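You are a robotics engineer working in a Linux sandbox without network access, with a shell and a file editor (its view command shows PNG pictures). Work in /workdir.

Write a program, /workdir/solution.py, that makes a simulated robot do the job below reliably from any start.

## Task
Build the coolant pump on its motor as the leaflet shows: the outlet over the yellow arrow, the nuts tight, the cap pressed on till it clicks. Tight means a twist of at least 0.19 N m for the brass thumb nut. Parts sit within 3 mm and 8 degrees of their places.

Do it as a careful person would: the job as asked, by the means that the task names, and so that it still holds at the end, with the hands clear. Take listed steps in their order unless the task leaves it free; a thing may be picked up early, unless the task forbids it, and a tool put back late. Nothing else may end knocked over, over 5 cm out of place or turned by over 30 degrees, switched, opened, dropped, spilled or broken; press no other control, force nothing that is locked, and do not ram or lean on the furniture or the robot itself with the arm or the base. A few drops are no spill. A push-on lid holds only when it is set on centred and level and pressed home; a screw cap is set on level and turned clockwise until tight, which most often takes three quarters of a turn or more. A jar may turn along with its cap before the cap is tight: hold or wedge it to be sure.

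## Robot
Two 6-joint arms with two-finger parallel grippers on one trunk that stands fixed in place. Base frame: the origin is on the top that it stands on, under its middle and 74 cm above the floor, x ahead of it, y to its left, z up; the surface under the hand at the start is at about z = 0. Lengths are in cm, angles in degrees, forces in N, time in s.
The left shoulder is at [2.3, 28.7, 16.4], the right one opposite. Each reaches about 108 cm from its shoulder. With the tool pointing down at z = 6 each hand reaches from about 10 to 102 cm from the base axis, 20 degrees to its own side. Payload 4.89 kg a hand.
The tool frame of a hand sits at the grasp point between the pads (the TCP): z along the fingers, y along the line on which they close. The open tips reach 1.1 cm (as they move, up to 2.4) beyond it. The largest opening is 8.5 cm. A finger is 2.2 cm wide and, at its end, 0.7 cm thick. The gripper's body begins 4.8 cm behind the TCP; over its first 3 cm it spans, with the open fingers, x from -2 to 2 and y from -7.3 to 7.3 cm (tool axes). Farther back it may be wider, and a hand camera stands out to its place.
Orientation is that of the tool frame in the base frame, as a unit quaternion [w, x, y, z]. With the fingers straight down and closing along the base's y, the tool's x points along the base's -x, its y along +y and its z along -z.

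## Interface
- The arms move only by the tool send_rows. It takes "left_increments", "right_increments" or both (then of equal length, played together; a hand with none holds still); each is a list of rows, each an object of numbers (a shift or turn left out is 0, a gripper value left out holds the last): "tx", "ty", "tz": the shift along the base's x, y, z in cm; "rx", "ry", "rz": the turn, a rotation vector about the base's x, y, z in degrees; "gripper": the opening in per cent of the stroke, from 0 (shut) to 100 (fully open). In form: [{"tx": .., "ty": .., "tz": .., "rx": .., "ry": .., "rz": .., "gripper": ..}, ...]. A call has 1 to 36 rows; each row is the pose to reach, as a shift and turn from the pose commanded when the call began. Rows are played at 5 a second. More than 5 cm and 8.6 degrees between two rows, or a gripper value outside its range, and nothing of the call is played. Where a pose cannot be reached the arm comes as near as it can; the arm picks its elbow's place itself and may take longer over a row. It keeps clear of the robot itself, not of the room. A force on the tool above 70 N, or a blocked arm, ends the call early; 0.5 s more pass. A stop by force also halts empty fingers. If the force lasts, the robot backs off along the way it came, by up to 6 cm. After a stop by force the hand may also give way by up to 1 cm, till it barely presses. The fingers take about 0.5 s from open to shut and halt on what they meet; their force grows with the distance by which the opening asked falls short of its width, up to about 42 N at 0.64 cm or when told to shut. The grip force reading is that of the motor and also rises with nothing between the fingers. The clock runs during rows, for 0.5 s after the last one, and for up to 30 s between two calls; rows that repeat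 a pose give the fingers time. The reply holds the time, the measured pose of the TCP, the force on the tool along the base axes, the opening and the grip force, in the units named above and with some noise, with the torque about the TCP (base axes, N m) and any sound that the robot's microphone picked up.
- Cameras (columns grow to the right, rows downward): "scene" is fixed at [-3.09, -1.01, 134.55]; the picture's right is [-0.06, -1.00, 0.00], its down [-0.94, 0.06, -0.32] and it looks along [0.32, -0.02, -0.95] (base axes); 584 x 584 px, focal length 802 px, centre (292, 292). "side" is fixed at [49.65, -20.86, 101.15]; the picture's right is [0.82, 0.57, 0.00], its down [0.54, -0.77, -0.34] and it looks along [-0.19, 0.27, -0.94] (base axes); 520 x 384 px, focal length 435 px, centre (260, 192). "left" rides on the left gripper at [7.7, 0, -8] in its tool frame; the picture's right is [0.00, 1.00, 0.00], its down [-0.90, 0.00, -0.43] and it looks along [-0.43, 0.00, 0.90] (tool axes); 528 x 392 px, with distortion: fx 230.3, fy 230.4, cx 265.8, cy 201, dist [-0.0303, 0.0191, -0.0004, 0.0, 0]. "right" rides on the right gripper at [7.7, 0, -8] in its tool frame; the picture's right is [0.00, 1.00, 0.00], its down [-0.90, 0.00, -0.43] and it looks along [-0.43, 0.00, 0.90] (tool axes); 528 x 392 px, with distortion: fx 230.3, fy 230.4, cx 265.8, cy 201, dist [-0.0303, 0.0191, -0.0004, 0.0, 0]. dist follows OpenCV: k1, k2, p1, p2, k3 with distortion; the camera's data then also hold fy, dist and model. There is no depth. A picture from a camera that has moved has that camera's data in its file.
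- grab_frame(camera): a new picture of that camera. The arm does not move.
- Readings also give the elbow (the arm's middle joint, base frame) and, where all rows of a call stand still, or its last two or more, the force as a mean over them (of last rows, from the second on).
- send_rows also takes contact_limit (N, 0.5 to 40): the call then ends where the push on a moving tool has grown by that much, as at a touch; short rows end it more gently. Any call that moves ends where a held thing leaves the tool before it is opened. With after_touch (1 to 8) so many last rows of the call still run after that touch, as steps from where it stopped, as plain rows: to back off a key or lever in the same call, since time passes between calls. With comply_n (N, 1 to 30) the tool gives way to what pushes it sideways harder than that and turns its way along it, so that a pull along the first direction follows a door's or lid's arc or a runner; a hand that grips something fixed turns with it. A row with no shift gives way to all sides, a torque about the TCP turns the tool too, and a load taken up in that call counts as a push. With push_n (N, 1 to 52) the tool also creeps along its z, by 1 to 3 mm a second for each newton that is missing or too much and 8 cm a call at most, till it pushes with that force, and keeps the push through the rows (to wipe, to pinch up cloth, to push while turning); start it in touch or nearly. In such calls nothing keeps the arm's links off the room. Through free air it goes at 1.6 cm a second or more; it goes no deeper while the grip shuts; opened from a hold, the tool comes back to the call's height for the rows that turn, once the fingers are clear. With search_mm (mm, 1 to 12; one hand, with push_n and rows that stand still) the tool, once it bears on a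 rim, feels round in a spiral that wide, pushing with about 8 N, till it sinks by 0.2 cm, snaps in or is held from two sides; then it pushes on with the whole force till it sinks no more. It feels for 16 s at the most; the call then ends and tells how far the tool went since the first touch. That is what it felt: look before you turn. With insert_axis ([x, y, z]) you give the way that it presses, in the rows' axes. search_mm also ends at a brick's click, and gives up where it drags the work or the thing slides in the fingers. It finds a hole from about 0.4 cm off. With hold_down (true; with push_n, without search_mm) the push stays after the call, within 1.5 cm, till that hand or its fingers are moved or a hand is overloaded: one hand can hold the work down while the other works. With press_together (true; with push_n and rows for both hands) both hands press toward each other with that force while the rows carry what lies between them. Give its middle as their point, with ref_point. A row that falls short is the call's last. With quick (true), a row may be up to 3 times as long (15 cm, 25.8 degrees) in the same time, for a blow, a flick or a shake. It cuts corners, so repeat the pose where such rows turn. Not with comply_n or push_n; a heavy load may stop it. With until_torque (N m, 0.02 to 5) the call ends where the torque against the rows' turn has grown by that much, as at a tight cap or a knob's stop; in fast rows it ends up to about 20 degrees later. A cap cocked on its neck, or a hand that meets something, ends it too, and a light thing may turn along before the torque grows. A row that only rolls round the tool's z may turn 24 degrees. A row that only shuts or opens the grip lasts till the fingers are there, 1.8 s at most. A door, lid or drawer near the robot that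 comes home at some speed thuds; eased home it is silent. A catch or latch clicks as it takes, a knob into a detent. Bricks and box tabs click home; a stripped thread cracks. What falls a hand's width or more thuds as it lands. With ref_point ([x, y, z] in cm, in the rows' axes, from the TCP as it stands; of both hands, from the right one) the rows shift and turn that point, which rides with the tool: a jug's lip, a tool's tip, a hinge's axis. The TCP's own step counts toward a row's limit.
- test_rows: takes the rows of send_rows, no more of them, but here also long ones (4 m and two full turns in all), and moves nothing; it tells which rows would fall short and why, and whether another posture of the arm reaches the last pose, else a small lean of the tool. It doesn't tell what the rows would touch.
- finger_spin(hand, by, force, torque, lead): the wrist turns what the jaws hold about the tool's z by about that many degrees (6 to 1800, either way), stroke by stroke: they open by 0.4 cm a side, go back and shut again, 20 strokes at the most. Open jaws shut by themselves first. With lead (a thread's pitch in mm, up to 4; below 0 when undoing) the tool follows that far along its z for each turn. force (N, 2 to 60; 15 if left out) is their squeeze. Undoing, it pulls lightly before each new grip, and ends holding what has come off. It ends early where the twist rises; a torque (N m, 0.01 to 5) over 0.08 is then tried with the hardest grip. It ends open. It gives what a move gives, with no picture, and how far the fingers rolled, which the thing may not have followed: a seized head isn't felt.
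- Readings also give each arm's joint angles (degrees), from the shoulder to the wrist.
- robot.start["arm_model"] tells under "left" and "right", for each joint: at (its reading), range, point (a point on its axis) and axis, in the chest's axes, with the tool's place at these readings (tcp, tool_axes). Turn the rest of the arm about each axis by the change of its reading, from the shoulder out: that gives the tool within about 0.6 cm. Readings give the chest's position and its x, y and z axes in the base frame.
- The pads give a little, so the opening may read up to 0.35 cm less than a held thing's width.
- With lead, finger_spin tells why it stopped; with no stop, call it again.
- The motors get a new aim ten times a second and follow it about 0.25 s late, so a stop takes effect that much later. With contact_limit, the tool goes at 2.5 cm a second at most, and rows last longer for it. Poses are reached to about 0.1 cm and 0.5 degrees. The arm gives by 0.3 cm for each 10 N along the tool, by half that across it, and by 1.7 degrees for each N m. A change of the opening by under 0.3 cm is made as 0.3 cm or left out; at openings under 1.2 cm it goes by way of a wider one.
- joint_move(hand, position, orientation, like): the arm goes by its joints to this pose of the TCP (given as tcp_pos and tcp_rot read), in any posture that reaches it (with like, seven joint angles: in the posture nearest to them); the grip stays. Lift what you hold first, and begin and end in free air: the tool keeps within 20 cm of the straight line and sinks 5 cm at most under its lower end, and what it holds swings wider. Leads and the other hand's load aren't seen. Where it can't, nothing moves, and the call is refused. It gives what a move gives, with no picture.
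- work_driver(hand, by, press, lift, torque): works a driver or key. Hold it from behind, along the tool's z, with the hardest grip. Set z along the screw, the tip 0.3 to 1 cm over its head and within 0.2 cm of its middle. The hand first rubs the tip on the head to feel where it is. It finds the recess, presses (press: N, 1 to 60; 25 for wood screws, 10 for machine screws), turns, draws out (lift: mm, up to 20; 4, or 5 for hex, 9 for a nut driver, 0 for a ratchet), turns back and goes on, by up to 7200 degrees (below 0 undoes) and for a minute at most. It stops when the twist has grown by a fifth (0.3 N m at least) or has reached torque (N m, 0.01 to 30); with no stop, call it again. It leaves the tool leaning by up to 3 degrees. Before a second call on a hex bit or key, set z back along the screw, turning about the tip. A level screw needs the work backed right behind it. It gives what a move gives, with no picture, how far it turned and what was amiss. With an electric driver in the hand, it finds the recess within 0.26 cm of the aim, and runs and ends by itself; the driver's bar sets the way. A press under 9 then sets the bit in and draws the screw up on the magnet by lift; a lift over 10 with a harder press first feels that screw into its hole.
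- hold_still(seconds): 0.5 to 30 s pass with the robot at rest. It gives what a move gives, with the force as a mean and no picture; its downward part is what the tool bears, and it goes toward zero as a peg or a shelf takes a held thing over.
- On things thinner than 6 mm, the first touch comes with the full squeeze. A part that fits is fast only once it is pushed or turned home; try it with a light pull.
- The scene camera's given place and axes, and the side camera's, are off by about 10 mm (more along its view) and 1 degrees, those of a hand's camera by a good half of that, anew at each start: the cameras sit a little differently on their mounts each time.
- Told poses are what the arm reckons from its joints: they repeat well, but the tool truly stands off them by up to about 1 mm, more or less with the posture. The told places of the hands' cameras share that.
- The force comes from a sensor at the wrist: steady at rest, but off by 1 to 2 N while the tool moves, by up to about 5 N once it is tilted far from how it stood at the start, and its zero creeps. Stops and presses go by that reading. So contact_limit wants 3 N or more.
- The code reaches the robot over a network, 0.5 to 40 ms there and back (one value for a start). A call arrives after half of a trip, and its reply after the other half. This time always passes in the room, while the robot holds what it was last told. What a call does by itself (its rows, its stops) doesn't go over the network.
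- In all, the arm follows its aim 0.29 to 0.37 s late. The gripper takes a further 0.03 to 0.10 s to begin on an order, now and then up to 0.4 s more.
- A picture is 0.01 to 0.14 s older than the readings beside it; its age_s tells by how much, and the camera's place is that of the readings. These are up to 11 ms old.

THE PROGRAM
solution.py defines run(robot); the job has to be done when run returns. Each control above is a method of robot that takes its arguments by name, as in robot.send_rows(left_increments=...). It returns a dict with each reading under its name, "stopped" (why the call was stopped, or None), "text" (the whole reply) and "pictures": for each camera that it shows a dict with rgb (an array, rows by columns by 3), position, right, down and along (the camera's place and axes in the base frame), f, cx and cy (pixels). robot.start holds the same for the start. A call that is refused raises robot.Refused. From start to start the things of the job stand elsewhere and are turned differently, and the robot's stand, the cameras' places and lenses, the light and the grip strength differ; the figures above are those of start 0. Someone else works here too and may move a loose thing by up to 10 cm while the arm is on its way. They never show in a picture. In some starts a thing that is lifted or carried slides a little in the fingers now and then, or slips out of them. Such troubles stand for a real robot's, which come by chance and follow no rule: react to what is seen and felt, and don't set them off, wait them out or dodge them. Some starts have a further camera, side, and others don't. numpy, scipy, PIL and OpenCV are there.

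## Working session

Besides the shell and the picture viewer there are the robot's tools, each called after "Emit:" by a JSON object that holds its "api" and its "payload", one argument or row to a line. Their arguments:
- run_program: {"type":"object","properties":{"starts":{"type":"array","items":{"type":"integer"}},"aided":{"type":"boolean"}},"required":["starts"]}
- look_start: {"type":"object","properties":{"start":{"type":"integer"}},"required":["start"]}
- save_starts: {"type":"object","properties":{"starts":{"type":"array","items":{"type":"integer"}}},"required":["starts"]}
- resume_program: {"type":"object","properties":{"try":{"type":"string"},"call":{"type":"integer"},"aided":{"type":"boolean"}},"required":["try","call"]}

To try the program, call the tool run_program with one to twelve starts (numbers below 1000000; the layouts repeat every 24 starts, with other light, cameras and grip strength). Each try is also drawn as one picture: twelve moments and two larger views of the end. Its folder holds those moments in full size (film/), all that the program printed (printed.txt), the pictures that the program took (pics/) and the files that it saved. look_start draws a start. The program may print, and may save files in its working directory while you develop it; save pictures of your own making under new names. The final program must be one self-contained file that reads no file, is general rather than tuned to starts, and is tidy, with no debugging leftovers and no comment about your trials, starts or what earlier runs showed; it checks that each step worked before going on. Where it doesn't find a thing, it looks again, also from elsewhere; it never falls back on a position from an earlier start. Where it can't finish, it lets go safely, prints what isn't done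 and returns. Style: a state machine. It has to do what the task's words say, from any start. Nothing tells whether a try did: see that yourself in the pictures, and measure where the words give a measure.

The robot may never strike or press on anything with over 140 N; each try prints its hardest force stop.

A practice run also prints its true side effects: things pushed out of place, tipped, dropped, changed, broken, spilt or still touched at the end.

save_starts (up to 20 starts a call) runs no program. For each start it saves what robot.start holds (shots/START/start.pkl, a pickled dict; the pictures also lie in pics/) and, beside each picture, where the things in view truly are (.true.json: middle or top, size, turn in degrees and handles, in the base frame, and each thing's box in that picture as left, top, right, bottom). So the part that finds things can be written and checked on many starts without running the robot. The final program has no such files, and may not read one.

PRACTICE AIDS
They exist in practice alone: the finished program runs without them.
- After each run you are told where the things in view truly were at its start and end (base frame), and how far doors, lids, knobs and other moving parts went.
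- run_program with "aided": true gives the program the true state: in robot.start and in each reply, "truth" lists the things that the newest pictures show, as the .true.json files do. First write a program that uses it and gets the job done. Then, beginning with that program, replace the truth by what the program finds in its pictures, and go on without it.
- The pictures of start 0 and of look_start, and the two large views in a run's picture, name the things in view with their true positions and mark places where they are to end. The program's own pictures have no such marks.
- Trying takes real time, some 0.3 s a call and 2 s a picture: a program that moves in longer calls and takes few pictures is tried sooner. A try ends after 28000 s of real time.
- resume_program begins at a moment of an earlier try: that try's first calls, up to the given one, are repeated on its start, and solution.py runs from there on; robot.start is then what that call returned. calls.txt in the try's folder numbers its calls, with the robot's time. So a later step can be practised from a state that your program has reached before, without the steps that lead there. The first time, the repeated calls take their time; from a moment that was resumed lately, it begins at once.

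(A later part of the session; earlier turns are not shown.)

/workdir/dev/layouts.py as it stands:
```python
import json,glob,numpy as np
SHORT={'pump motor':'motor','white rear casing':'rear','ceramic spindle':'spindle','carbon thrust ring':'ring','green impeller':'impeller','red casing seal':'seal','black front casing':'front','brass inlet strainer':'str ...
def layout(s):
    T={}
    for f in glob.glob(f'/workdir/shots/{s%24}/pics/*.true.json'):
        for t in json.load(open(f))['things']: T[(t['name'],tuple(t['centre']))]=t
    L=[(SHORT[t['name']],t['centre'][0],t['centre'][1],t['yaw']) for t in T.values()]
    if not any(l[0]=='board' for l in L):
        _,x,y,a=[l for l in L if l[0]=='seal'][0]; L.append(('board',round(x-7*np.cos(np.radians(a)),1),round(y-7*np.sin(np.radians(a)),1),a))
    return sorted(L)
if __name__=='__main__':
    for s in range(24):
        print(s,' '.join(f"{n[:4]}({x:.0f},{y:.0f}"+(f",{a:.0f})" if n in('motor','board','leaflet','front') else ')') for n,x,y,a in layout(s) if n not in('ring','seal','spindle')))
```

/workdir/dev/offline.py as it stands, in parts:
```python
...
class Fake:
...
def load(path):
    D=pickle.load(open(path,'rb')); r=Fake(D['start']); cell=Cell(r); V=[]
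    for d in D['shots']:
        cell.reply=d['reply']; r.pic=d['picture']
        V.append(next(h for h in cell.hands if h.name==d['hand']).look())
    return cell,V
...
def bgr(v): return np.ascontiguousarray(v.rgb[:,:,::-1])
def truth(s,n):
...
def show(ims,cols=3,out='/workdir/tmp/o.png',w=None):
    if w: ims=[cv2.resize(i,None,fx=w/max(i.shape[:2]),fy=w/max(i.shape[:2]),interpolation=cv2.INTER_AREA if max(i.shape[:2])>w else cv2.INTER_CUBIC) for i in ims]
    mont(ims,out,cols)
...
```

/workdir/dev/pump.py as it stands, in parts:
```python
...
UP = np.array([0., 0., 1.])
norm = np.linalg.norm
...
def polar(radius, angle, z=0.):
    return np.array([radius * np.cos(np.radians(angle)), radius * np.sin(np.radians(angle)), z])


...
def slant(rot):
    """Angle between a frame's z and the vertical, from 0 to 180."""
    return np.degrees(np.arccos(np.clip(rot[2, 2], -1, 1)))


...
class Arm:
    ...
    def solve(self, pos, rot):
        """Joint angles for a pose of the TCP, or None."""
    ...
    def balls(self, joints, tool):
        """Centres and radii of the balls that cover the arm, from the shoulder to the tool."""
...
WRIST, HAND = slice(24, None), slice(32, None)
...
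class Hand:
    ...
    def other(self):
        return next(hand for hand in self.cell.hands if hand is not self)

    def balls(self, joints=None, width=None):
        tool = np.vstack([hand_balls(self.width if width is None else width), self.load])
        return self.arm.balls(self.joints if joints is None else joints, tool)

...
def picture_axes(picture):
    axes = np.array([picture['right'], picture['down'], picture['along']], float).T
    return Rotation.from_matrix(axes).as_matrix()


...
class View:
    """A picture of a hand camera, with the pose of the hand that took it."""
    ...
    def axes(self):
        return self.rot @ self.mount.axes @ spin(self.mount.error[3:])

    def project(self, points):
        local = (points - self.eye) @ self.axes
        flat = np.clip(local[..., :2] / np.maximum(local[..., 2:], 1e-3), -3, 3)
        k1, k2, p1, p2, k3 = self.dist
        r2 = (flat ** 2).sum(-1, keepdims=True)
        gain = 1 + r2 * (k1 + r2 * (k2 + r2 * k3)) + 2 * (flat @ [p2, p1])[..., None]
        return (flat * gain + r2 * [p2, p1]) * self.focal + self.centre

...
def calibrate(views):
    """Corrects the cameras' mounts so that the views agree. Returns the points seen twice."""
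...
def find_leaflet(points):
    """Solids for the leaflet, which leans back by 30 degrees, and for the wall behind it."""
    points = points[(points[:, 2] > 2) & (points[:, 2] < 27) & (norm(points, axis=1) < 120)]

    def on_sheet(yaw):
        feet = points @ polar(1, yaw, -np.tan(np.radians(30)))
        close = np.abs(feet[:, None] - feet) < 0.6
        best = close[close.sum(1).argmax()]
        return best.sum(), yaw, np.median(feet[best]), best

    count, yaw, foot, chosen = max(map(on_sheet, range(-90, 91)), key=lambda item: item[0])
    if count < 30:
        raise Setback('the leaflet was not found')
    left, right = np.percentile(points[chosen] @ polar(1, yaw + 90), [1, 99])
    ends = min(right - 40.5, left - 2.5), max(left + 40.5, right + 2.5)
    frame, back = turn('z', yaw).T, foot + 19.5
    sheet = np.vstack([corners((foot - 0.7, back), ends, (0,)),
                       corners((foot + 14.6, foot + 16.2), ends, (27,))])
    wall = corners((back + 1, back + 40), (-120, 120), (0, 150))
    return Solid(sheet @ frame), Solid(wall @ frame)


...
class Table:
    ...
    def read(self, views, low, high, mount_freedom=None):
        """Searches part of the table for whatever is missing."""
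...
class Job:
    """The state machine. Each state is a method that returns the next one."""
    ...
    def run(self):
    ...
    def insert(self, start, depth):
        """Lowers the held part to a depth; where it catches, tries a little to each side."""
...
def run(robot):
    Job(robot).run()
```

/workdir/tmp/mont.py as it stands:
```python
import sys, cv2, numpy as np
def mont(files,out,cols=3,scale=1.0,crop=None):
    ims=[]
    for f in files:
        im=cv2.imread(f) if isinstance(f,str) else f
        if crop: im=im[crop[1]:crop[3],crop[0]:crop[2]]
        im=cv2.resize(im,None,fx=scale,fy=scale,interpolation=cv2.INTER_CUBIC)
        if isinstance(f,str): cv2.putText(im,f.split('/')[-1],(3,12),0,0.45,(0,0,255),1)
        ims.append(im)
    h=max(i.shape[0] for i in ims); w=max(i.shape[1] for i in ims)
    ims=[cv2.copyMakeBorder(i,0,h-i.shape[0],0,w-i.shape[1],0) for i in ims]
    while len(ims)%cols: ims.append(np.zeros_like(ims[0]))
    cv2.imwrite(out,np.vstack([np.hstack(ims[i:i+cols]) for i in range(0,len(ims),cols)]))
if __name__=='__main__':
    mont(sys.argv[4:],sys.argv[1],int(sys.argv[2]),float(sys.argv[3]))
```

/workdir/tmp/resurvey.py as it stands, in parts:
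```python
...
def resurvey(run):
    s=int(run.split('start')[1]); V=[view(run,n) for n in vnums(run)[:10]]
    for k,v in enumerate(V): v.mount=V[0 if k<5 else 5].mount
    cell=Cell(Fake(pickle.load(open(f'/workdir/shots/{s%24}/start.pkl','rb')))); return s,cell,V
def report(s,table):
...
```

View /workdir/tmp/o.png

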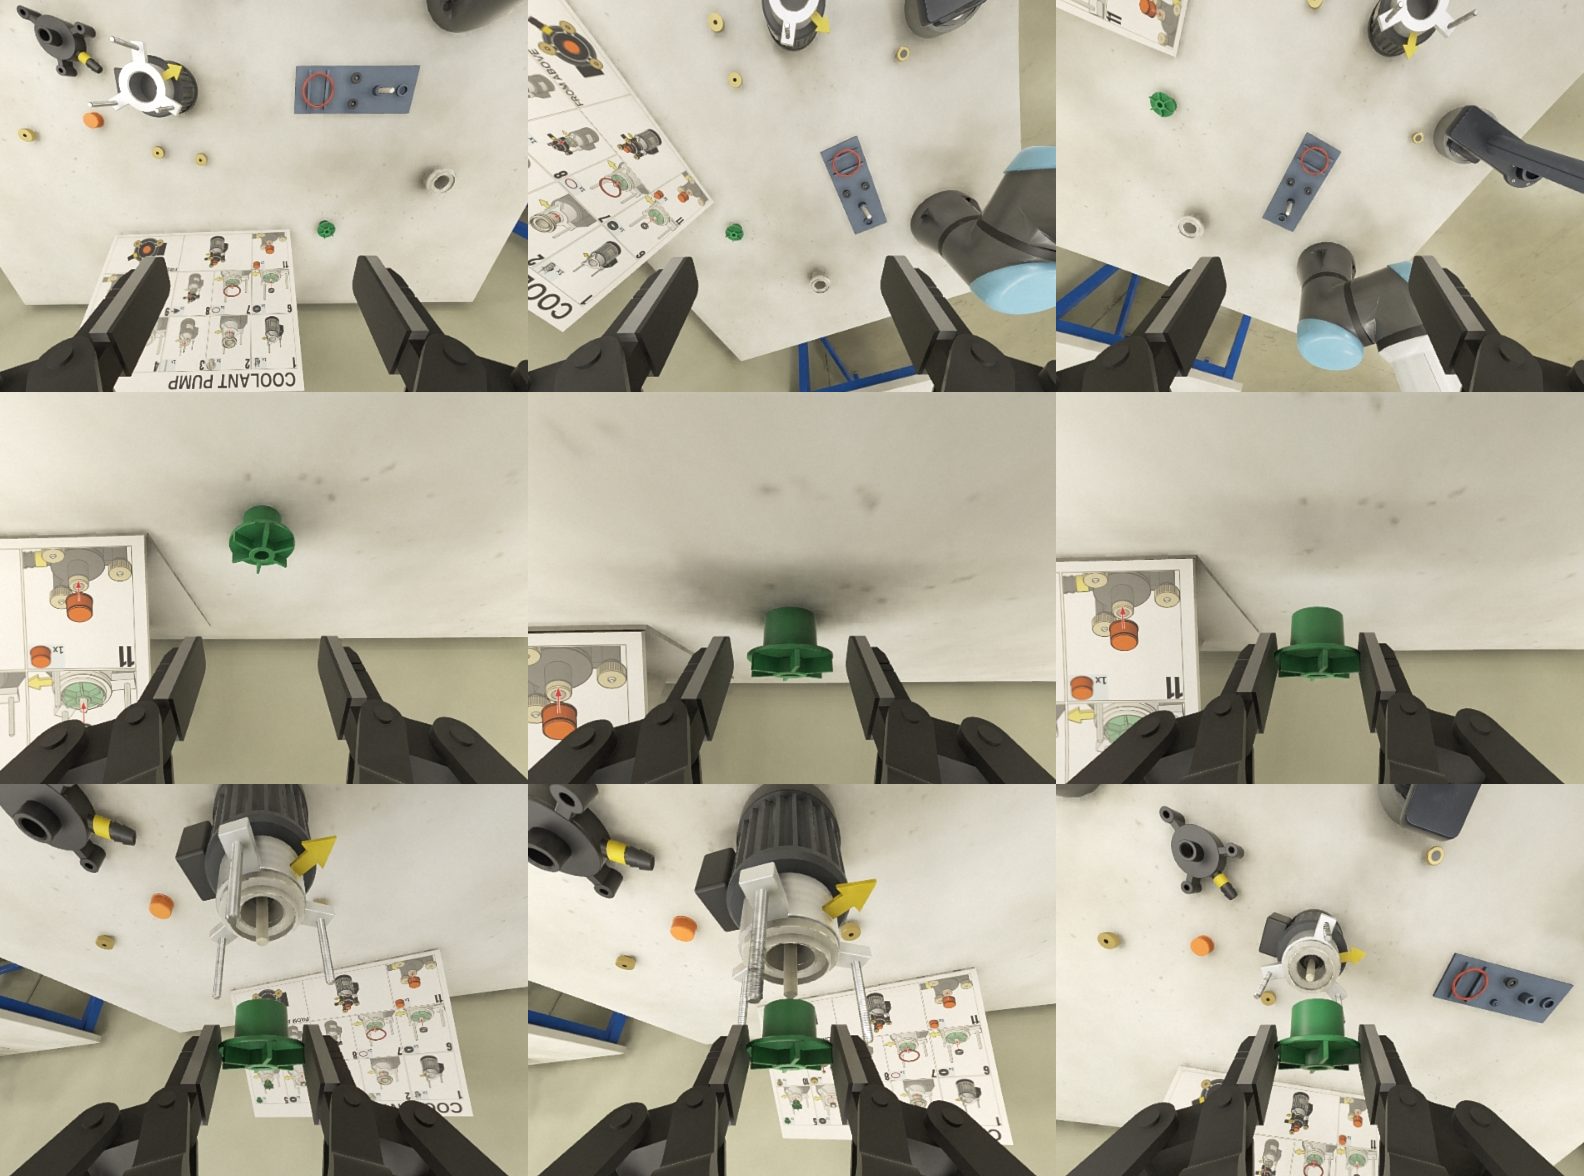

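```bash
cd /workdir; cp dev/wrapper.py solution.py; cat src/b_motion.py
```

```text
# ---------------------------------------------------------------- motion

class Hand:
    """One arm with its gripper and camera; keeps track of the pose that was commanded."""
    PARKED = np.array([90., -12., 35., 23., 90., 0.])
    KEYS = ('tx', 'ty', 'tz', 'rx', 'ry', 'rz')
    GIVE = 0.03             # how far the arm yields along the tool for each newton

    def __init__(self, cell, name, side):
        self.cell, self.name, self.side = cell, name, side
        start = cell.reply
        base = np.add(start['chest position'], start['arm_model'][name]['point'][0])
        self.arm = Arm(side, base)
        self.column = np.array([[at_height(base, 3), at_height(base, 10)]]), np.array([7.6, 6.4])
        self.aim = self.pose
        self.shut = False
        self.load = np.zeros((0, 4))
        self.mount = Mount(start['pictures'][name], *self.pose)

    def reading(self, key):
        return np.array(self.cell.reply[f'{self.name}_{key}'], float)

    @property
    def pose(self):
        return self.reading('tcp_pos'), Rotation.from_quat(
            np.roll(self.reading('tcp_rot'), -1)).as_matrix()

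    @property
    def joints(self):
        return np.delete(self.reading('joint angles'), 2)

    @property
    def width(self):
        return float(self.reading('gripper_width'))

    @property
    def other(self):
        return next(hand for hand in self.cell.hands if hand is not self)

    def balls(self, joints=None, width=None):
        tool = np.vstack([hand_balls(self.width if width is None else width), self.load])
        return self.arm.balls(self.joints if joints is None else joints, tool)

    def rows(self, poses):
        """Poses as rows, with turns that run on past half a circle."""
        rows, last = [], np.zeros(3)
        for pos, rot in poses:
            twist = between(self.aim[1], rot)
            other_way = twist * (1 - 360 / max(norm(twist), 1e-9))
            last = min(twist, other_way, key=lambda vector: norm(vector - last))
            rows.append(dict(zip(self.KEYS, np.r_[pos - self.aim[0], last].tolist())))
        return rows

    def send(self, rows, width=None, **options):
        """Plays rows. Returns whether a touch or twist that was asked for ended them."""
        if width is not None:
            rows[0]['gripper'] = float(np.clip(100 * width / STROKE, 0, 100))
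        pos, rot = self.aim
        shift, twist = np.reshape([rows[-1].get(key, 0.) for key in self.KEYS], (2, 3))
        reply = self.cell.call('send_rows', **{self.name + '_increments': rows}, **options)
        stopped = reply['stopped'] or ''
        self.shut = self.shut if width is None else width == 0
        self.aim = pos + shift, spin(twist) @ rot
        if 'torque' in stopped:
            self.cell.call('hold_still', seconds=0.5)
        if "row's line" in stopped:
            self.aim = pos + shift * ((self.pose[0] - pos) @ shift) / (shift @ shift), self.aim[1]
        elif stopped:
            self.aim = self.pose
        if f'{self.other.name} hand' in stopped:
            self.other.aim = self.other.pose
        if stopped and 'asked' not in stopped:
            raise Setback(stopped)
        if norm(self.aim[0] - self.pose[0]) > 0.7 or norm(between(self.aim[1], self.pose[1])) > 3:
            self.aim = self.pose
            raise Setback(f'the {self.name} arm fell short')
        return bool(stopped)

    def play(self, poses, width=None):
        """Passes through poses that lie a row apart, in as few calls as may be."""
        while poses:
            turns = [norm(between(self.aim[1], rot)) for _, rot in poses[:36]]
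            count = next((i for i, angle in enumerate(turns) if angle > 160), len(turns))
            self.send(self.rows(poses[:count]), width)
            poses, width = poses[count:], None

    def line(self, pos, rot=None, step=4., width=None, **options):
        """Moves the TCP along a straight line."""
        start, axes = self.aim
        twist = between(axes, axes if rot is None else rot)
        count = int(min(36, max(norm(pos - start) / step, norm(twist) / 8) + 1))
        poses = [(start + (pos - start) * t, spin(twist * t) @ axes)
                 for t in np.arange(1, count + 1) / count]
        return self.send(self.rows(poses), width, **options)

    def rise(self, distance, step=3.):
        self.line(self.aim[0] + distance * UP, step=step)

    def settle(self, pos):
        """Goes to a point in free air and takes out what the arm misses it by."""
        self.line(pos, step=2.)
        for _ in range(2):
            miss = pos - self.pose[0]
            if norm(miss[:2]) < 0.035:
                break
            self.line(self.aim[0] + miss)

    def lower(self, z, limit=6.):
        """Descends gently to a height. Returns whether it touched something."""
        return self.line(at_height(self.aim[0], z), step=0.3, contact_limit=limit)

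    def push(self, force):
        """Presses along the tool's z."""
        self.cell.call('send_rows', **{self.name + '_increments': [{}] * 5}, push_n=force)
        pos, rot = self.pose
        self.aim = pos - self.GIVE * (self.reading('ft_force') @ rot[:, 2]) * rot[:, 2], rot

    def set_width(self, width):
        self.send([{}], width)

    def roll_rows(self, angle, lead=0.):
        """Rows that roll the tool clockwise about its z and follow a thread's lead."""
        axis = self.aim[1][:, 2]
        return [dict(zip(self.KEYS, np.r_[axis * lead * part / 360, axis * part].tolist()))
                for part in np.linspace(0, angle, int(abs(angle) // 23.5) + 2)[1:]]

    def swing_rows(self, angle, depth, step=8.):
        """Rows that turn the tool clockwise about the vertical through a point on its z."""
        pos, rot = self.aim
        turns = [turn('z', -part) for part in np.linspace(0, angle, int(abs(angle) // step) + 2)[1:]]
        return self.rows([(pos + depth * (rot - part @ rot)[:, 2], part @ rot) for part in turns])

    def roll_to(self, joint):
        """Rolls the tool until the last joint has this angle."""
        self.send(self.roll_rows(self.side * (self.joints[5] - joint)))

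    def sweep(self, path):
        """Poses, a row apart, along a path of joint angles."""
        poses = []
        for start, end in zip(path, path[1:]):
            for count in itertools.count(int(np.abs(end - start).max() // 10 + 1)):
                _, pos, rot = self.arm.chain(np.linspace(start, end, count + 1))
                turns = Rotation.from_matrix(rot[1:] @ rot[:-1].transpose(0, 2, 1)).magnitude()
                if norm(np.diff(pos, axis=0), axis=1).max() < 4.5 and turns.max() < np.radians(8):
                    break
            poses += zip(pos[1:], rot[1:])
        return poses

    def accepts(self, poses):
        """Whether the robot itself finds these poses in reach, one after the other."""
        picks = np.unique(np.linspace(0, len(poses) - 1, 30).round().astype(int))
        try:
            reply = self.cell.robot.test_rows(
                **{self.name + '_increments': self.rows([poses[i] for i in picks])})
        except self.cell.robot.Refused:
            return True
        return 'fall short' not in reply['text']

    def travel(self, pos, rot, width=None):
        """Goes to a pose by a way that keeps clear of everything that is known."""
        goal = self.arm.solve(pos, rot)
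        if goal is None:
            raise NoWay(f'the {self.name} hand cannot reach {pos.round()}')
        widest = max(self.width, width or 0)
        rolled = np.r_[self.joints[:5], np.clip(goal[5] - goal[0] + self.joints[0], -165, 165)]
        if abs(rolled[5] - self.joints[5]) > 50 and self.cell.clearance(
                self, np.linspace(self.joints, rolled, 24)).min() > 2.5:
            self.roll_to(rolled[5])
        for path in itertools.islice(self.cell.routes(self, goal, widest), 5):
            poses = [self.pose] + self.sweep(path)[:-1] + [(pos, rot)]
            if self.accepts(poses):
                return self.play(poses, width)
        raise NoWay(f'no clear way for the {self.name} hand to {pos.round()}')

    def parked(self):
        """The upright posture, with the shoulder turned away from the table."""
        joints = self.PARKED.copy()
        joints[5] = np.clip(self.joints[5] + joints[0] - self.joints[0], -150, 150)
        return joints

    def park(self):
        if np.abs(self.joints - self.PARKED)[:5].max() > 5:
            self.travel(*self.arm.pose(self.parked()))

    def reaches(self, pose, margin):
        joints = self.arm.solve(*pose)
        return joints is not None and self.cell.clearance(self, joints)[0] > margin

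    def look(self):
        picture = self.cell.robot.grab_frame(camera=self.name)['pictures'][self.name]
        arms = [hand.balls() for hand in (self, self.other)]
        centres = np.vstack([arms[0][0][0, :HAND.start], arms[1][0][0],
                             self.column[0][0], self.other.column[0][0]])
        radii = np.r_[arms[0][1][:HAND.start], arms[1][1], self.column[1], self.other.column[1]]
        return View(picture, self.mount, self.pose[0], self.width, (centres, radii))


class Cell:
    """The robot among the things on its table."""

    def __init__(self, robot):
        self.robot, self.reply = robot, robot.start
        self.hands = [Hand(self, 'left', 1), Hand(self, 'right', -1)]
        self.solids = {}
        self.clicked = False
        self.random = np.random.default_rng(0)

    def call(self, control, **arguments):
        try:
            self.reply = getattr(self.robot, control)(**arguments)
        except self.robot.Refused as refusal:
            raise Setback(str(refusal)) from None
        self.clicked |= any(sound in str(self.reply.get('heard')) for sound in ('snap', 'click'))
        return self.reply

    def clearance(self, hand, joints, width=None, ignore=(), other=None):
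        """Least gap to anything for each posture; other is the other arm's posture.

        ignore names solids that do not count; 'finger tips' lets those come down on the table.
        """
        centres, radii = hand.balls(joints, width)
        wrist, tool = (centres[:, WRIST], radii[WRIST]), (centres[:, HAND], radii[HAND])
        others, other_radii = hand.other.balls(other)
        least = [gaps(*wrist, centres[:, UPPER_ARM], radii[UPPER_ARM]) - 0.8,
                 gaps(*tool, centres[:, SHOULDER], radii[SHOULDER]) - 2.1,
                 gaps(*tool, centres[:, FOREARM], radii[FOREARM]),
                 gaps(*wrist, *hand.column) - 0.8,
                 gaps(centres, radii, *hand.other.column) - 2.1,
                 gaps(centres, padded(radii), others, padded(other_radii))]
        counted = radii > TIP_BALL if 'finger tips' in ignore else radii > 0
        least.append((centres[..., 2] - radii)[:, counted].min(1))
        solids = POST + [solid for key, group in self.solids.items() if key not in ignore
                         for solid in group]
        least += [(solid.distance(centres) - radii).min(1) for solid in solids]
        return np.min(least, 0)

    def routes(self, hand, goal, width):
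        """Yields clear paths of joint angles, the roomiest kind first."""
        start = hand.joints
        ends = np.array([start, goal])
        nodes = np.vstack([ends, self.waypoints(hand, start, goal)])
        room = self.clearance(hand, nodes, width)
        weights = np.array([1.2, 1.2, 0.8, 0.3, 0.6, 0.6])

        def needed(joints, margin):
            apart = norm((joints[:, None] - ends)[..., :5], axis=-1)
            return np.minimum(margin, (room[:2] - 0.25 + 0.06 * apart).min(1))

        for margin in (3., 1.5, 0.5, -0.3):
            cost = norm((nodes[:, None] - nodes) * weights, axis=-1) + 5
            tight = room < needed(nodes, margin)
            cost[tight], cost[:, tight] = np.inf, np.inf
            clear = set()
            for _ in range(150):
                _, before = dijkstra(cost, indices=0, return_predecessors=True)
                if before[1] < 0:
                    break
                order = [1]
                while order[0]:
                    order.insert(0, before[order[0]])
                for a, b in zip(order, order[1:]):
                    if (a, b) not in clear:
                        count = int(np.abs(nodes[a] - nodes[b]).max() / 1.5) + 2
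                        joints = np.linspace(nodes[a], nodes[b], count)
                        if (self.clearance(hand, joints, width) < needed(joints, margin)).any():
                            break
                        clear.add((a, b))
                else:
                    yield nodes[order]
                cost[a, b] = np.inf

    def waypoints(self, hand, start, goal):
        """Postures above and behind both ends of a move, and some scattered between them."""
        nodes = []
        for joints, twin in ((start, goal), (goal, start)):
            pos, rot = hand.arm.pose(joints)
            for shift in (5 * UP, 12 * UP, 22 * UP, -8 * rot[:, 2], 10 * UP - 12 * rot[:, 2]):
                raised = hand.arm.solve(pos + shift, rot)
                if raised is not None:
                    nodes += [raised, np.r_[raised[:5], twin[5]]]
        for _ in range(70):
            joints = start + (goal - start) * self.random.uniform(0, 1, 1)
            stray = self.random.normal([0, -8, -15], [22, 18, 22])
            joints += np.r_[stray, stray[1] + stray[2], 0, self.random.normal(0, 25)]
            if np.all((joints > Arm.LOW) & (joints < Arm.HIGH)):
                nodes.append(joints)
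        return np.array(nodes).reshape(-1, 6)
```

Emit:
{"api": "run_program", "payload": {
  "starts": [126,123],
  "aided": true
}}

```text
start 126: the program ran to its end; ended at 849 s after 597 calls; force stops 0; side effects: none; picture: runs/039_start126/film.png
truly, at the start (base frame, cm): pump motor middle [21.4, -7.9, 8.9], turned 85.0 degrees; white rear casing middle [39.2, 45.4, 2.1], turned 36.0 degrees; ceramic spindle middle [22.3, 29.8, 3.4], turned -90.0 degrees; carbon thrust ring middle [20.3, 25.3, 1.7], turned -90.0 degrees; carbon thrust ring middle [24.5, 25.3, 1.7], turned -90.0 degrees; green impeller middle [51.3, 23.3, 1.5], turned 171.0 degrees; red casing seal middle [22.3, 18.8, 1.6], turned -90.0 degrees; black front casing middle [15.0, -22.9, 2.3], turned 18.0 degrees; brass inlet strainer middle [7.3, 4.9, 1.1], turned 50.0 degrees; brass thumb nut middle [33.5, -12.2, 0.8], turned 131.0 degrees; brass thumb nut middle [30.0, -37.1, 0.8], turned 41.0 degrees; brass thumb nut middle [35.0, -3.8, 0.8], turned -3.0 degrees; orange inlet cap middle [27.3, -23.5, 0.9], turned -40.0 degrees; pump leaflet middle [62.5, -5.6, 13.3], turned -88.0 degrees
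truly, at the end (base frame, cm): pump motor middle [21.5, -8.0, 8.9], turned 86.0 degrees; white rear casing middle [22.0, -7.4, 11.5], turned 17.0 degrees; carbon thrust ring middle [22.0, -7.3, 10.9], turned -174.0 degrees; green impeller middle [22.0, -7.3, 12.7], turned 122.0 degrees; red casing seal middle [22.0, -7.4, 13.3], turned -109.0 degrees; black front casing middle [21.0, -6.7, 15.8], turned 87.0 degrees; brass inlet strainer middle [22.1, -7.4, 17.7], turned 48.0 degrees; brass thumb nut middle [24.1, -11.5, 16.8], turned 118.0 degrees; brass thumb nut middle [17.6, -7.1, 16.8], turned -1.0 degrees; brass thumb nut middle [24.6, -3.7, 16.8], turned -20.0 degrees; orange inlet cap middle [22.1, -7.4, 18.2], turned -45.0 degrees
The pump is built.

start 123: the program ran to its end; ended at 931 s after 670 calls; force stops 0; side effects: none; picture: runs/039_start123/film.png
truly, at the start (base frame, cm): pump motor middle [29.1, 15.6, 8.9], turned 78.0 degrees; white rear casing middle [8.4, 28.3, 2.1], turned 88.0 degrees; ceramic spindle middle [36.1, 43.1, 3.4], turned -87.0 degrees; carbon thrust ring middle [34.3, 38.5, 1.7], turned -87.0 degrees; carbon thrust ring middle [38.5, 38.7, 1.7], turned -87.0 degrees; green impeller middle [27.6, 43.7, 1.5], turned -109.0 degrees; red casing seal middle [36.6, 32.1, 1.6], turned -87.0 degrees; black front casing middle [9.5, -13.3, 2.3], turned -166.0 degrees; brass inlet strainer middle [41.4, 18.9, 1.1], turned 56.0 degrees; brass thumb nut middle [29.4, 4.9, 0.8], turned 108.0 degrees; brass thumb nut middle [48.7, 3.7, 0.8], turned 47.0 degrees; brass thumb nut middle [47.0, -13.5, 0.8], turned -51.0 degrees; orange inlet cap middle [33.9, -21.7, 0.9], turned -162.0 degrees; pump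 leaflet middle [63.2, 4.6, 13.3], turned -93.0 degrees; pump parts board middle [36.3, 39.1, 1.1], turned -87.0 degrees
truly, at the end (base frame, cm): pump motor middle [29.0, 15.5, 8.9], turned 75.0 degrees; white rear casing middle [29.7, 15.9, 11.5], turned 43.0 degrees; carbon thrust ring middle [29.7, 15.9, 14.4], turned 180.0 degrees; carbon thrust ring middle [29.7, 15.9, 10.9], turned -124.0 degrees; green impeller middle [29.7, 15.8, 12.7], turned 160.0 degrees; red casing seal middle [29.7, 16.0, 13.3], turned -149.0 degrees; black front casing middle [28.7, 16.9, 15.8], turned 74.0 degrees; brass inlet strainer middle [29.7, 15.9, 17.7], turned 57.0 degrees; brass thumb nut middle [32.8, 19.2, 16.8], turned 120.0 degrees; brass thumb nut middle [25.3, 17.2, 16.8], turned 10.0 degrees; brass thumb nut middle [30.8, 11.6, 16.8], turned -33.0 degrees; orange inlet cap middle [29.6, 16.0, 18.2], turned 151.0 degrees; pump parts board middle [36.3, 39.1, 1.1], turned -87.0 degrees; pump leaflet middle [63.2, 4.6, 13.3], turned -93.0 degrees
Setback: the rear casing is not where it was.
The pump is built.
```

```bash
cd /workdir; cat > dev/replay.py <<'E'
"""Views rebuilt from the pictures that an unaided try left."""
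from offline import *
import json
def pic(run,name):
    d=json.load(open(f'/workdir/runs/{run}/pics/{name}.json')); d['rgb']=cv2.imread(f'/workdir/runs/{run}/pics/{name}.png')[:,:,::-1].copy(); return d
def cell_of(run):
    s=int(run.split('start')[1]); st=pickle.load(open(f'/workdir/shots/{s}/start.pkl','rb')); return Job(Fake(st))
def names(run,lo=1,hi=9999):
    return [n for k,n in sorted((int(os.path.basename(f).split('_')[0]),os.path.basename(f)[:-4]) for f in glob.glob(f'/workdir/runs/{run}/pics/*.png')) if lo<=k<=hi]
def rebuilt(job,run,name,width=8.5):
    p=pic(run,name); hand=next(h for h in job.cell.hands if h.name==name.split('_')[1])
    rot=picture_axes(p)@hand.mount.axes.T; tcp=np.array(p['position'])-rot@hand.mount.place
    arms=[hand.balls(hand.arm.solve(tcp,rot),width),hand.other.balls(hand.other.PARKED)]
    centres=np.vstack([arms[0][0][0,:HAND.start],arms[1][0][0],hand.column[0][0],hand.other.column[0][0]])
    radii=np.r_[arms[0][1][:HAND.start],arms[1][1],hand.column[1],hand.other.column[1]]
    return View(p,hand.mount,tcp,width,(centres,radii))
E
ls shots | tr '\n' ' '; grep -n "STATE\|mounts" runs/039_start126/log.txt | head -8; grep -n "SETBACK" -B12 runs/039_start123/log.txt | cut -c1-200
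```

```text
0 1 10 11 12 13 14 15 16 17 18 19 2 20 21 22 23 3 4 5 6 7 8 9 1:   0    0.0 STATE survey  left real 0
46:  44   39.0   mounts [-0.36 0.24 1.06 0.24 0.26 0.23] [-0.21 -0.23 1.05 0.45 -0.51 -0.01]
57:  44   39.0 STATE choose  right real 60
58:  44   39.0 STATE pick rear casing right real 60
83:  61   73.4   mounts [-0.37 0.24 0.87 0.27 0.28 0.24]
96:  70   87.0 STATE place rear casing left real 100
116:  83  104.6 STATE check rear casing left real 121
122:  84  104.6 STATE choose rear casing left real 121
80-  63   75.3    > r 2 {'tz': -4.0, 'rz': -0.28}  [29.75 16.09 23.52] F [0.50 0.90 0.50] Tz 0.02 w 4.99 g 0.10 
81-  64   75.3   look right
82-  64   75.3   fit PUMP 1v q 0.52 [29.68 16.09 0.00] moved [0.03 -0.01 0.00] yaw 107.70 tilt 0.00 true 29.77 16.12 z[0.0, 17.8] yaw 108 tilt 0
83-  64   75.3   colour PUMP 0.99
84-  64   75.3   fit PUMP 5v q 0.56 [29.68 16.10 0.00] moved [0.00 0.02 0.00] yaw 107.68 tilt 0.00 true 29.77 16.12 z[0.0, 17.8] yaw 108 tilt 0
85-  64   75.3   mounts [0.43 0.15 0.23 -0.04 0.24 0.69]
86-  66   78.3    > r 10 {'tx': -21.45, 'ty': 12.0, 'tz': -13.0, 'rx': 10.06, 'ry': -6.97, 'rz': 39.27}  [8.31 28.06 10.50] F [0.80 0.80 0.30] Tz 0.01 w 7.10 g 0.00 
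87-  67   78.3   look right
88-  67   78.3   fit REAR 1v q 0.05 [8.49 28.72 0.00] moved [0.08 0.25 0.00] yaw -0.00 tilt 0.00 true 11.10 24.50 z[0.0, 4.1] yaw 88 tilt 0
89-  67   78.3   search REAR 0.77@10.8,25.4/0
90-  67   78.3   fit REAR 1v q 0.34 [10.68 25.22 0.00] moved [-0.09 -0.20 0.00] yaw -0.00 tilt 0.00 true 11.10 24.50 z[0.0, 4.1] yaw 88 tilt 0
91-  67   78.3   colour REAR 1.00
92:  67   78.3 SETBACK the rear casing is not where it was | true 11.10 24.50 z[0.0, 4.1] yaw 88 tilt 0
```

Emit:
{"api": "save_starts", "payload": {
  "starts": [126,123]
}}

```text
shots/126: start.pkl, pics/000_scene.true.json, pics/000_right.true.json, pics/000_left.true.json, pics/000_side.true.json
shots/123: start.pkl, pics/000_scene.true.json, pics/000_right.true.json, pics/000_left.true.json, pics/000_side.true.json
```

```bash
cd /workdir; cat > tmp/t1.py <<'E'
import sys; sys.path.insert(0,'/workdir/dev')
from replay import *
run='038_start126'; job=cell_of(run); N=names(run,1,50); print(N)
V=[rebuilt(job,run,n) for n in N]
P=calibrate(V); sheet,wall=find_leaflet(P); print(sheet.points[:12]); print([h.mount.error for h in job.cell.hands])
pts=P[(P[:,2]>2)&(P[:,2]<27)]; f=pts@polar(1,2,-np.tan(np.radians(30))); on=pts[abs(f-np.median(f))<.8]; print(len(pts),len(on),np.sort(on@polar(1,92)).round(0)[[0,1,2,3,4,5,6,10,20,-20,-10,-7,-6,-5,-4,-3,-2,-1]])
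print(on[np.argsort(on@polar(1,92))][-8:])
E
python3 tmp/t1.py
```

```text
['008_left', '012_left', '017_left', '022_left', '026_left', '032_right', '037_right', '041_right', '046_right', '050_right']
[[ 52.305 -27.117   0.   ]
 [ 49.531  25.815   0.   ]
 [ 72.477 -26.06    0.   ]
 [ 69.703  26.872   0.   ]
 [ 67.584 -26.316  27.   ]
 [ 64.81   26.615  27.   ]
 [ 69.182 -26.232  27.   ]
 [ 66.408  26.699  27.   ]]
[array([-0.386,  0.015, -0.011,  0.304,  0.457,  0.1  ]), array([-0.225, -0.24 ,  0.012,  0.421, -0.452, -0.133])]
418 271 [-28. -27. -27. -26. -26. -26. -25. -23. -22.   9.  12.  12.  12.  13.  22.  22.  22.  22.]
[[60.596 13.991 16.305]
 [60.596 13.991 16.305]
 [60.75  14.163 16.532]
 [56.46  14.769  8.853]
 [51.361 23.393  2.558]
 [51.404 23.448  2.525]
 [51.404 23.448  2.525]
 [51.404 23.448  2.525]]
```

```bash
cd /workdir; python3 - <<'E'
import sys; sys.path.insert(0,'/workdir/dev')
from replay import *
run='038_start123'; job=cell_of(run)
for n in names(run,200,380):
    p=pic(run,n); hand=next(h for h in job.cell.hands if h.name==n.split('_')[1])
    rot=picture_axes(p)@hand.mount.axes.T; tcp=np.array(p['position'])-rot@hand.mount.place
    print(n,tcp.round(1),round(180-slant(rot)),end=' | ')
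E
```

```text
201_left [30.  15.7 20.1] 12 | 209_left [29.9 15.6 23.2] 12 | 212_left [34.2 38.6 10.5] 0 | 216_left [34.3 38.6  3.8] 0 | 219_left [34.3 38.6  8.9] 0 | 223_left [29.7 16.2 22.5] 0 | 226_left [29.8 16.2 18.8] 0 | 236_left [29.7 16.1 23.2] 0 | 239_left [33.9 32.1 10.5] 0 | 243_left [34.  32.   3.7] 0 | 246_left [33.9 32.   8.7] 0 | 249_left [28.4 18.3 22.4] 0 | 252_left [28.4 18.2 17.3] 0 | 260_left [28.4 18.3 23.2] 0 | 263_left [  9.7 -11.9  10.5] 0 | 266_left [  9.8 -12.1   5.3] 0 | 269_left [  9.8 -12.1  10.2] 0 | 274_left [29.8 16.1 25.2] 1 | 277_left [29.9 16.1 23.9] 1 | 285_left [29.8 16.1 23.3] 0 | 288_left [48.7  3.6 10.5] 0 | 291_left [48.7  3.7  3. ] 0 | 294_left [48.8  3.7  8. ] 0 | 297_left [25.4 17.  23. ] 0 | 301_left [25.4 17.  21.7] 0 | 310_left [25.4 17.  23.2] 1 | 313_left [ 46.9 -13.6  10.5] 0 | 317_left [ 47.  -13.6   3. ] 0 | 320_left [ 47.1 -13.6   8. ] 0 | 323_left [31.1 11.8 23. ] 0 | 326_left [31.2 11.7 21.6] 1 | 333_left [31.1 11.7 23.2] 1 | 337_left [29.1  4.5 10.5] 12 | 340_left [29.2  4.5  3. ] 12 | 344_left [29.1  4.4 28. ] 0 | 348_left [29.1  4.5 28.1] 0 | 352_left [29.1  4.4 28. ] 0 | 356_left [29.2  4.5 28. ] 0 | 360_left [42.8 12.9  9.5] 30 | 364_left [38.4  9.3 11. ] 0 | 368_left [42.7 12.9  9.5] 30 | 372_left [42.   5.   9.6] 30 | 377_left [38.5  9.3 10.5] 0 | 380_left [38.5  9.2  3. ] 0 | 
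```

```bash
cd /workdir; python3 - <<'E'
import sys; sys.path[:0]=['tmp']
from mont import mont
import cv2
d='runs/038_start123/pics/'
ims=[cv2.imread(d+f'{n}_left.png') for n in '337 340 344'.split()]
mont(ims,'tmp/o.png',3)
E
sed -n 300,325p runs/038_start123/calls.txt | tr '\n' ';'
```

```text
300 348.9 s test_rows;301 351.5 s send_rows;302 351.5 s grab_frame;303 352.4 s send_rows;304 356.2 s send_rows;305 356.2 s grab_frame;306 357.7 s send_rows;307 357.7 s test_rows;308 359.6 s send_rows;309 359.6 s grab_frame;310 362.6 s send_rows;311 362.6 s test_rows;312 363.7 s send_rows;313 363.7 s grab_frame;314 365.1 s send_rows;315 365.2 s test_rows;316 366.2 s send_rows;317 366.2 s grab_frame;318 367.7 s send_rows;319 367.7 s test_rows;320 368.7 s send_rows;321 368.7 s grab_frame;322 371.5 s test_rows;323 374.4 s send_rows;324 374.4 s grab_frame;325 376.0 s send_rows;
```

View /workdir/tmp/o.png

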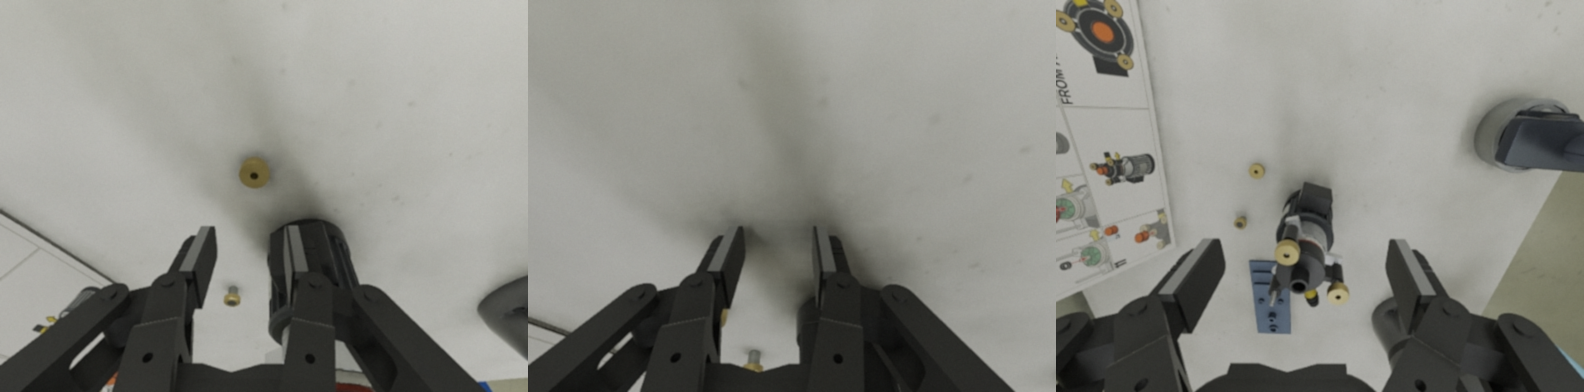

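```bash
cd /workdir; python3 - <<'E'
p='src/c_pictures.py'
s=open(p).read()
old="""    points = points[(points[:, 2] > 2) & (points[:, 2] < 27) & (norm(points, axis=1) < 120)]
"""
new="""    points = points[(points[:, 2] > 6.5) & (points[:, 2] < 27) & (norm(points, axis=1) < 120)]
"""
assert old in s
s=s.replace(old,new)
s=s.replace('''    """Solids for the leaflet, which leans back by 30 degrees, and for the wall behind it."""
''','''    """Solids for the leaflet, which leans back by 30 degrees, and for the wall behind it.

    Points that are low enough to lie on a loose part do not count.
    """
''')
open(p,'w').write(s)
E
sh dev/build.sh
cat > tmp/t2.py <<'E'
import sys; sys.path.insert(0,'/workdir/dev')
from replay import *
import re
import pump
no=int(sys.argv[1])
runs=sorted(glob.glob('/workdir/runs/03[3-9]_start*'))
for r in runs[no::2]:
    run=os.path.basename(r); s=int(run.split('start')[1])
    st=pickle.load(open(f'/workdir/shots/{s%24}/start.pkl','rb'))
    job=Job(Fake(st))
    try:
        for h in job.cell.hands: pass
        N=names(run,1,56); V=[]
        for n in N:
            v=rebuilt(job,run,n)
            if v.tcp[2]>38: V.append(v)
        V=V[:10]
        P=calibrate(V)
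    except Exception as e: print(run,'err',repr(e)[:60]); continue
    tr=truth(s%24,'leaflet')
    if not tr: print(run,'no truth'); continue
    p,a=tr[0]; yaw=a+90; mid=p@polar(1,yaw+90); foot=p@polar(1,yaw)-9.4
    pts=P[(P[:,2]>6.5)&(P[:,2]<27)]; n=(abs(pts@polar(1,yaw,-np.tan(np.radians(30)))-foot)<.8).sum()
    try: sheet,_=find_leaflet(P)
    except Setback: print(run,'NOT FOUND',n); continue
    q=sheet.points; l=q@polar(1,yaw+90)-mid; f=q@polar(1,yaw)-foot
    print(run[2:].replace('_start','/'),n,f'{l[:2].min():.1f} {l[:2].max():.1f} f {f[0]:.1f} {f[1]:.1f}',flush=True)
E
(python3 tmp/t2.py 0 > tmp/a.txt 2>&1 & python3 tmp/t2.py 1 > tmp/b.txt 2>&1; wait); cat tmp/a.txt tmp/b.txt | sort | column -c 200
```

```text
bash: column: command not found
```

```bash
cd /workdir; cat tmp/a.txt tmp/b.txt | sort | paste - - - 
```

```text
3/68 412 -25.1 20.9 f -0.7 -0.7	3/69 180 -24.0 22.9 f -0.9 -1.7	4/48 190 -25.0 21.3 f 0.3 -1.3
4/49 284 -30.1 21.4 f -1.3 -0.4	4/50 119 -28.1 20.4 f -0.8 -2.5	4/51 293 -22.0 21.3 f -1.0 -1.0
4/52 382 -20.8 22.2 f -0.4 -0.4	4/53 171 -21.9 23.7 f -0.5 -1.3	4/54 174 -21.0 22.2 f -1.2 -1.2
4/55 337 -20.7 22.4 f -0.8 -0.8	5/56 703 -20.9 22.3 f -1.2 -0.5	5/57 181 -28.7 21.5 f -1.0 -1.0
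5/58 104 -27.7 21.3 f -1.3 -0.4	5/59 259 -21.7 22.7 f -0.7 -0.7	5/61 238 -23.0 20.8 f -0.4 -0.4
5/62 130 -20.8 36.9 f -0.8 -1.8	5/63 195 -20.7 22.5 f -1.3 -1.3	5/64 452 -20.9 22.3 f -1.1 -1.1
6/73 216 -28.6 21.3 f -1.7 -0.9	6/81 129 -27.2 19.7 f -0.6 -1.5	6/85 65 -21.5 21.8 f -1.2 -2.0
6/86 53 -19.6 33.8 f -1.4 -0.4	6/90 456 -20.9 22.8 f -1.5 -1.5	6/92 345 -24.7 20.7 f -1.0 -1.8
6/93 123 -24.9 21.5 f -1.0 -1.8	6/95 651 -21.5 22.1 f -0.6 -1.4	7/74 208 -21.2 22.1 f -1.0 -0.3
7/75 208 -21.4 21.9 f -1.2 -0.4	7/76 287 -20.0 24.0 f -1.9 -1.2	7/77 215 -23.1 21.2 f -0.8 -0.8
7/81 138 -27.9 21.6 f -1.0 -1.0	7/92 305 -25.3 20.6 f -1.1 -1.9	7/93 131 -24.4 22.1 f -0.6 -2.2
7/95 677 -21.0 22.4 f -0.6 -1.4	8/120 81 -26.0 22.3 f -1.1 -2.0	8/121 239 -33.5 21.6 f -1.6 -0.6
8/122 233 -21.9 22.9 f -1.3 -1.3	8/123 224 -25.5 21.1 f -1.2 -1.2	8/124 459 -20.7 23.5 f -0.7 -0.7
8/125 135 -22.8 21.9 f -1.0 -1.0	8/126 30 -21.8 22.0 f -1.5 -2.3	8/127 502 -20.8 23.0 f -0.9 -0.9
9/123 219 -21.5 22.0 f -1.3 -0.5	9/126 22 -21.2 22.3 f -1.5 -2.3	
```

```bash
cd /workdir; cat > tmp/t3.py <<'E'
import sys; sys.path.insert(0,'/workdir/dev')
from offline import *
for s in range(24):
    tr=truth(s,'leaflet')
    if not tr: print(s,'none'); continue
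    p,a=tr[0]; yaw=a+90; mid=p@polar(1,yaw+90); foot=p@polar(1,yaw)-9.4
    o=[f'{m}({np.array([x,y,0])@polar(1,yaw+90)-mid:.0f},{np.array([x,y,0])@polar(1,yaw)-foot:.0f})' for m,x,y,b in layout(s) if m!='leaflet' and np.array([x,y,0])@polar(1,yaw)-foot>-7]
    print(s,*o,end=' | ')
E
python3 tmp/t3.py; python3 - <<'E'
import sys; sys.path.insert(0,'/workdir/dev')
from replay import *
ims=[]
for run in ['038_start121','036_start86']:
    job=cell_of('x_start'+str(int(run.split('start')[1])%24)); V=[rebuilt(job,run,n) for n in names(run,1,56)][:10]
    s=int(run.split('start')[1])%24; calibrate(V)
    p,a=truth(s,'leaflet')[0]; yaw=a+90; mid=p@polar(1,yaw+90); foot=p@polar(1,yaw)-9.4
    S,Z=np.meshgrid(np.arange(-45,45,.3),np.arange(30,-2,-.3))
    G=(S+mid)[...,None]*polar(1,yaw+90)+(foot+Z*np.tan(np.radians(30)))[...,None]*polar(1,yaw)+Z[...,None]*UP
    for v in V:
        px=np.float32(v.project(G)); im=cv2.remap(bgr(v),px,None,cv2.INTER_LINEAR); m=cv2.remap(np.uint8(v.robot_mask),px,None,0); im[m>0]=0; ims.append(im)
show(ims,5)
E
```

```text
0 | 1 | 2 strainer(18,-6) | 3 nut(-19,-6) nut(-2,-5) | 4 ring(34,-7) | 5 strainer(28,-1) | 6 impeller(29,-1) | 7 impeller(49,-7) nut(-18,-6) strainer(30,1) | 8 cap(-33,-6) | 9 nut(-8,-7) nut(-12,-4) | 10 | 11 | 12 cap(5,-5) strainer(12,-6) | 13 | 14 strainer(51,-5) | 15 nut(22,-4) strainer(44,4) | 16 nut(-26,1) strainer(22,-4) | 17 impeller(31,3) | 18 rear(30,-4) | 19 cap(-5,-6) nut(-11,-5) rear(37,-2) | 20 nut(-30,-4) nut(-23,-7) strainer(-5,-7) | 21 | 22 cap(-39,-4) | 23 impeller(24,-6) | 
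```

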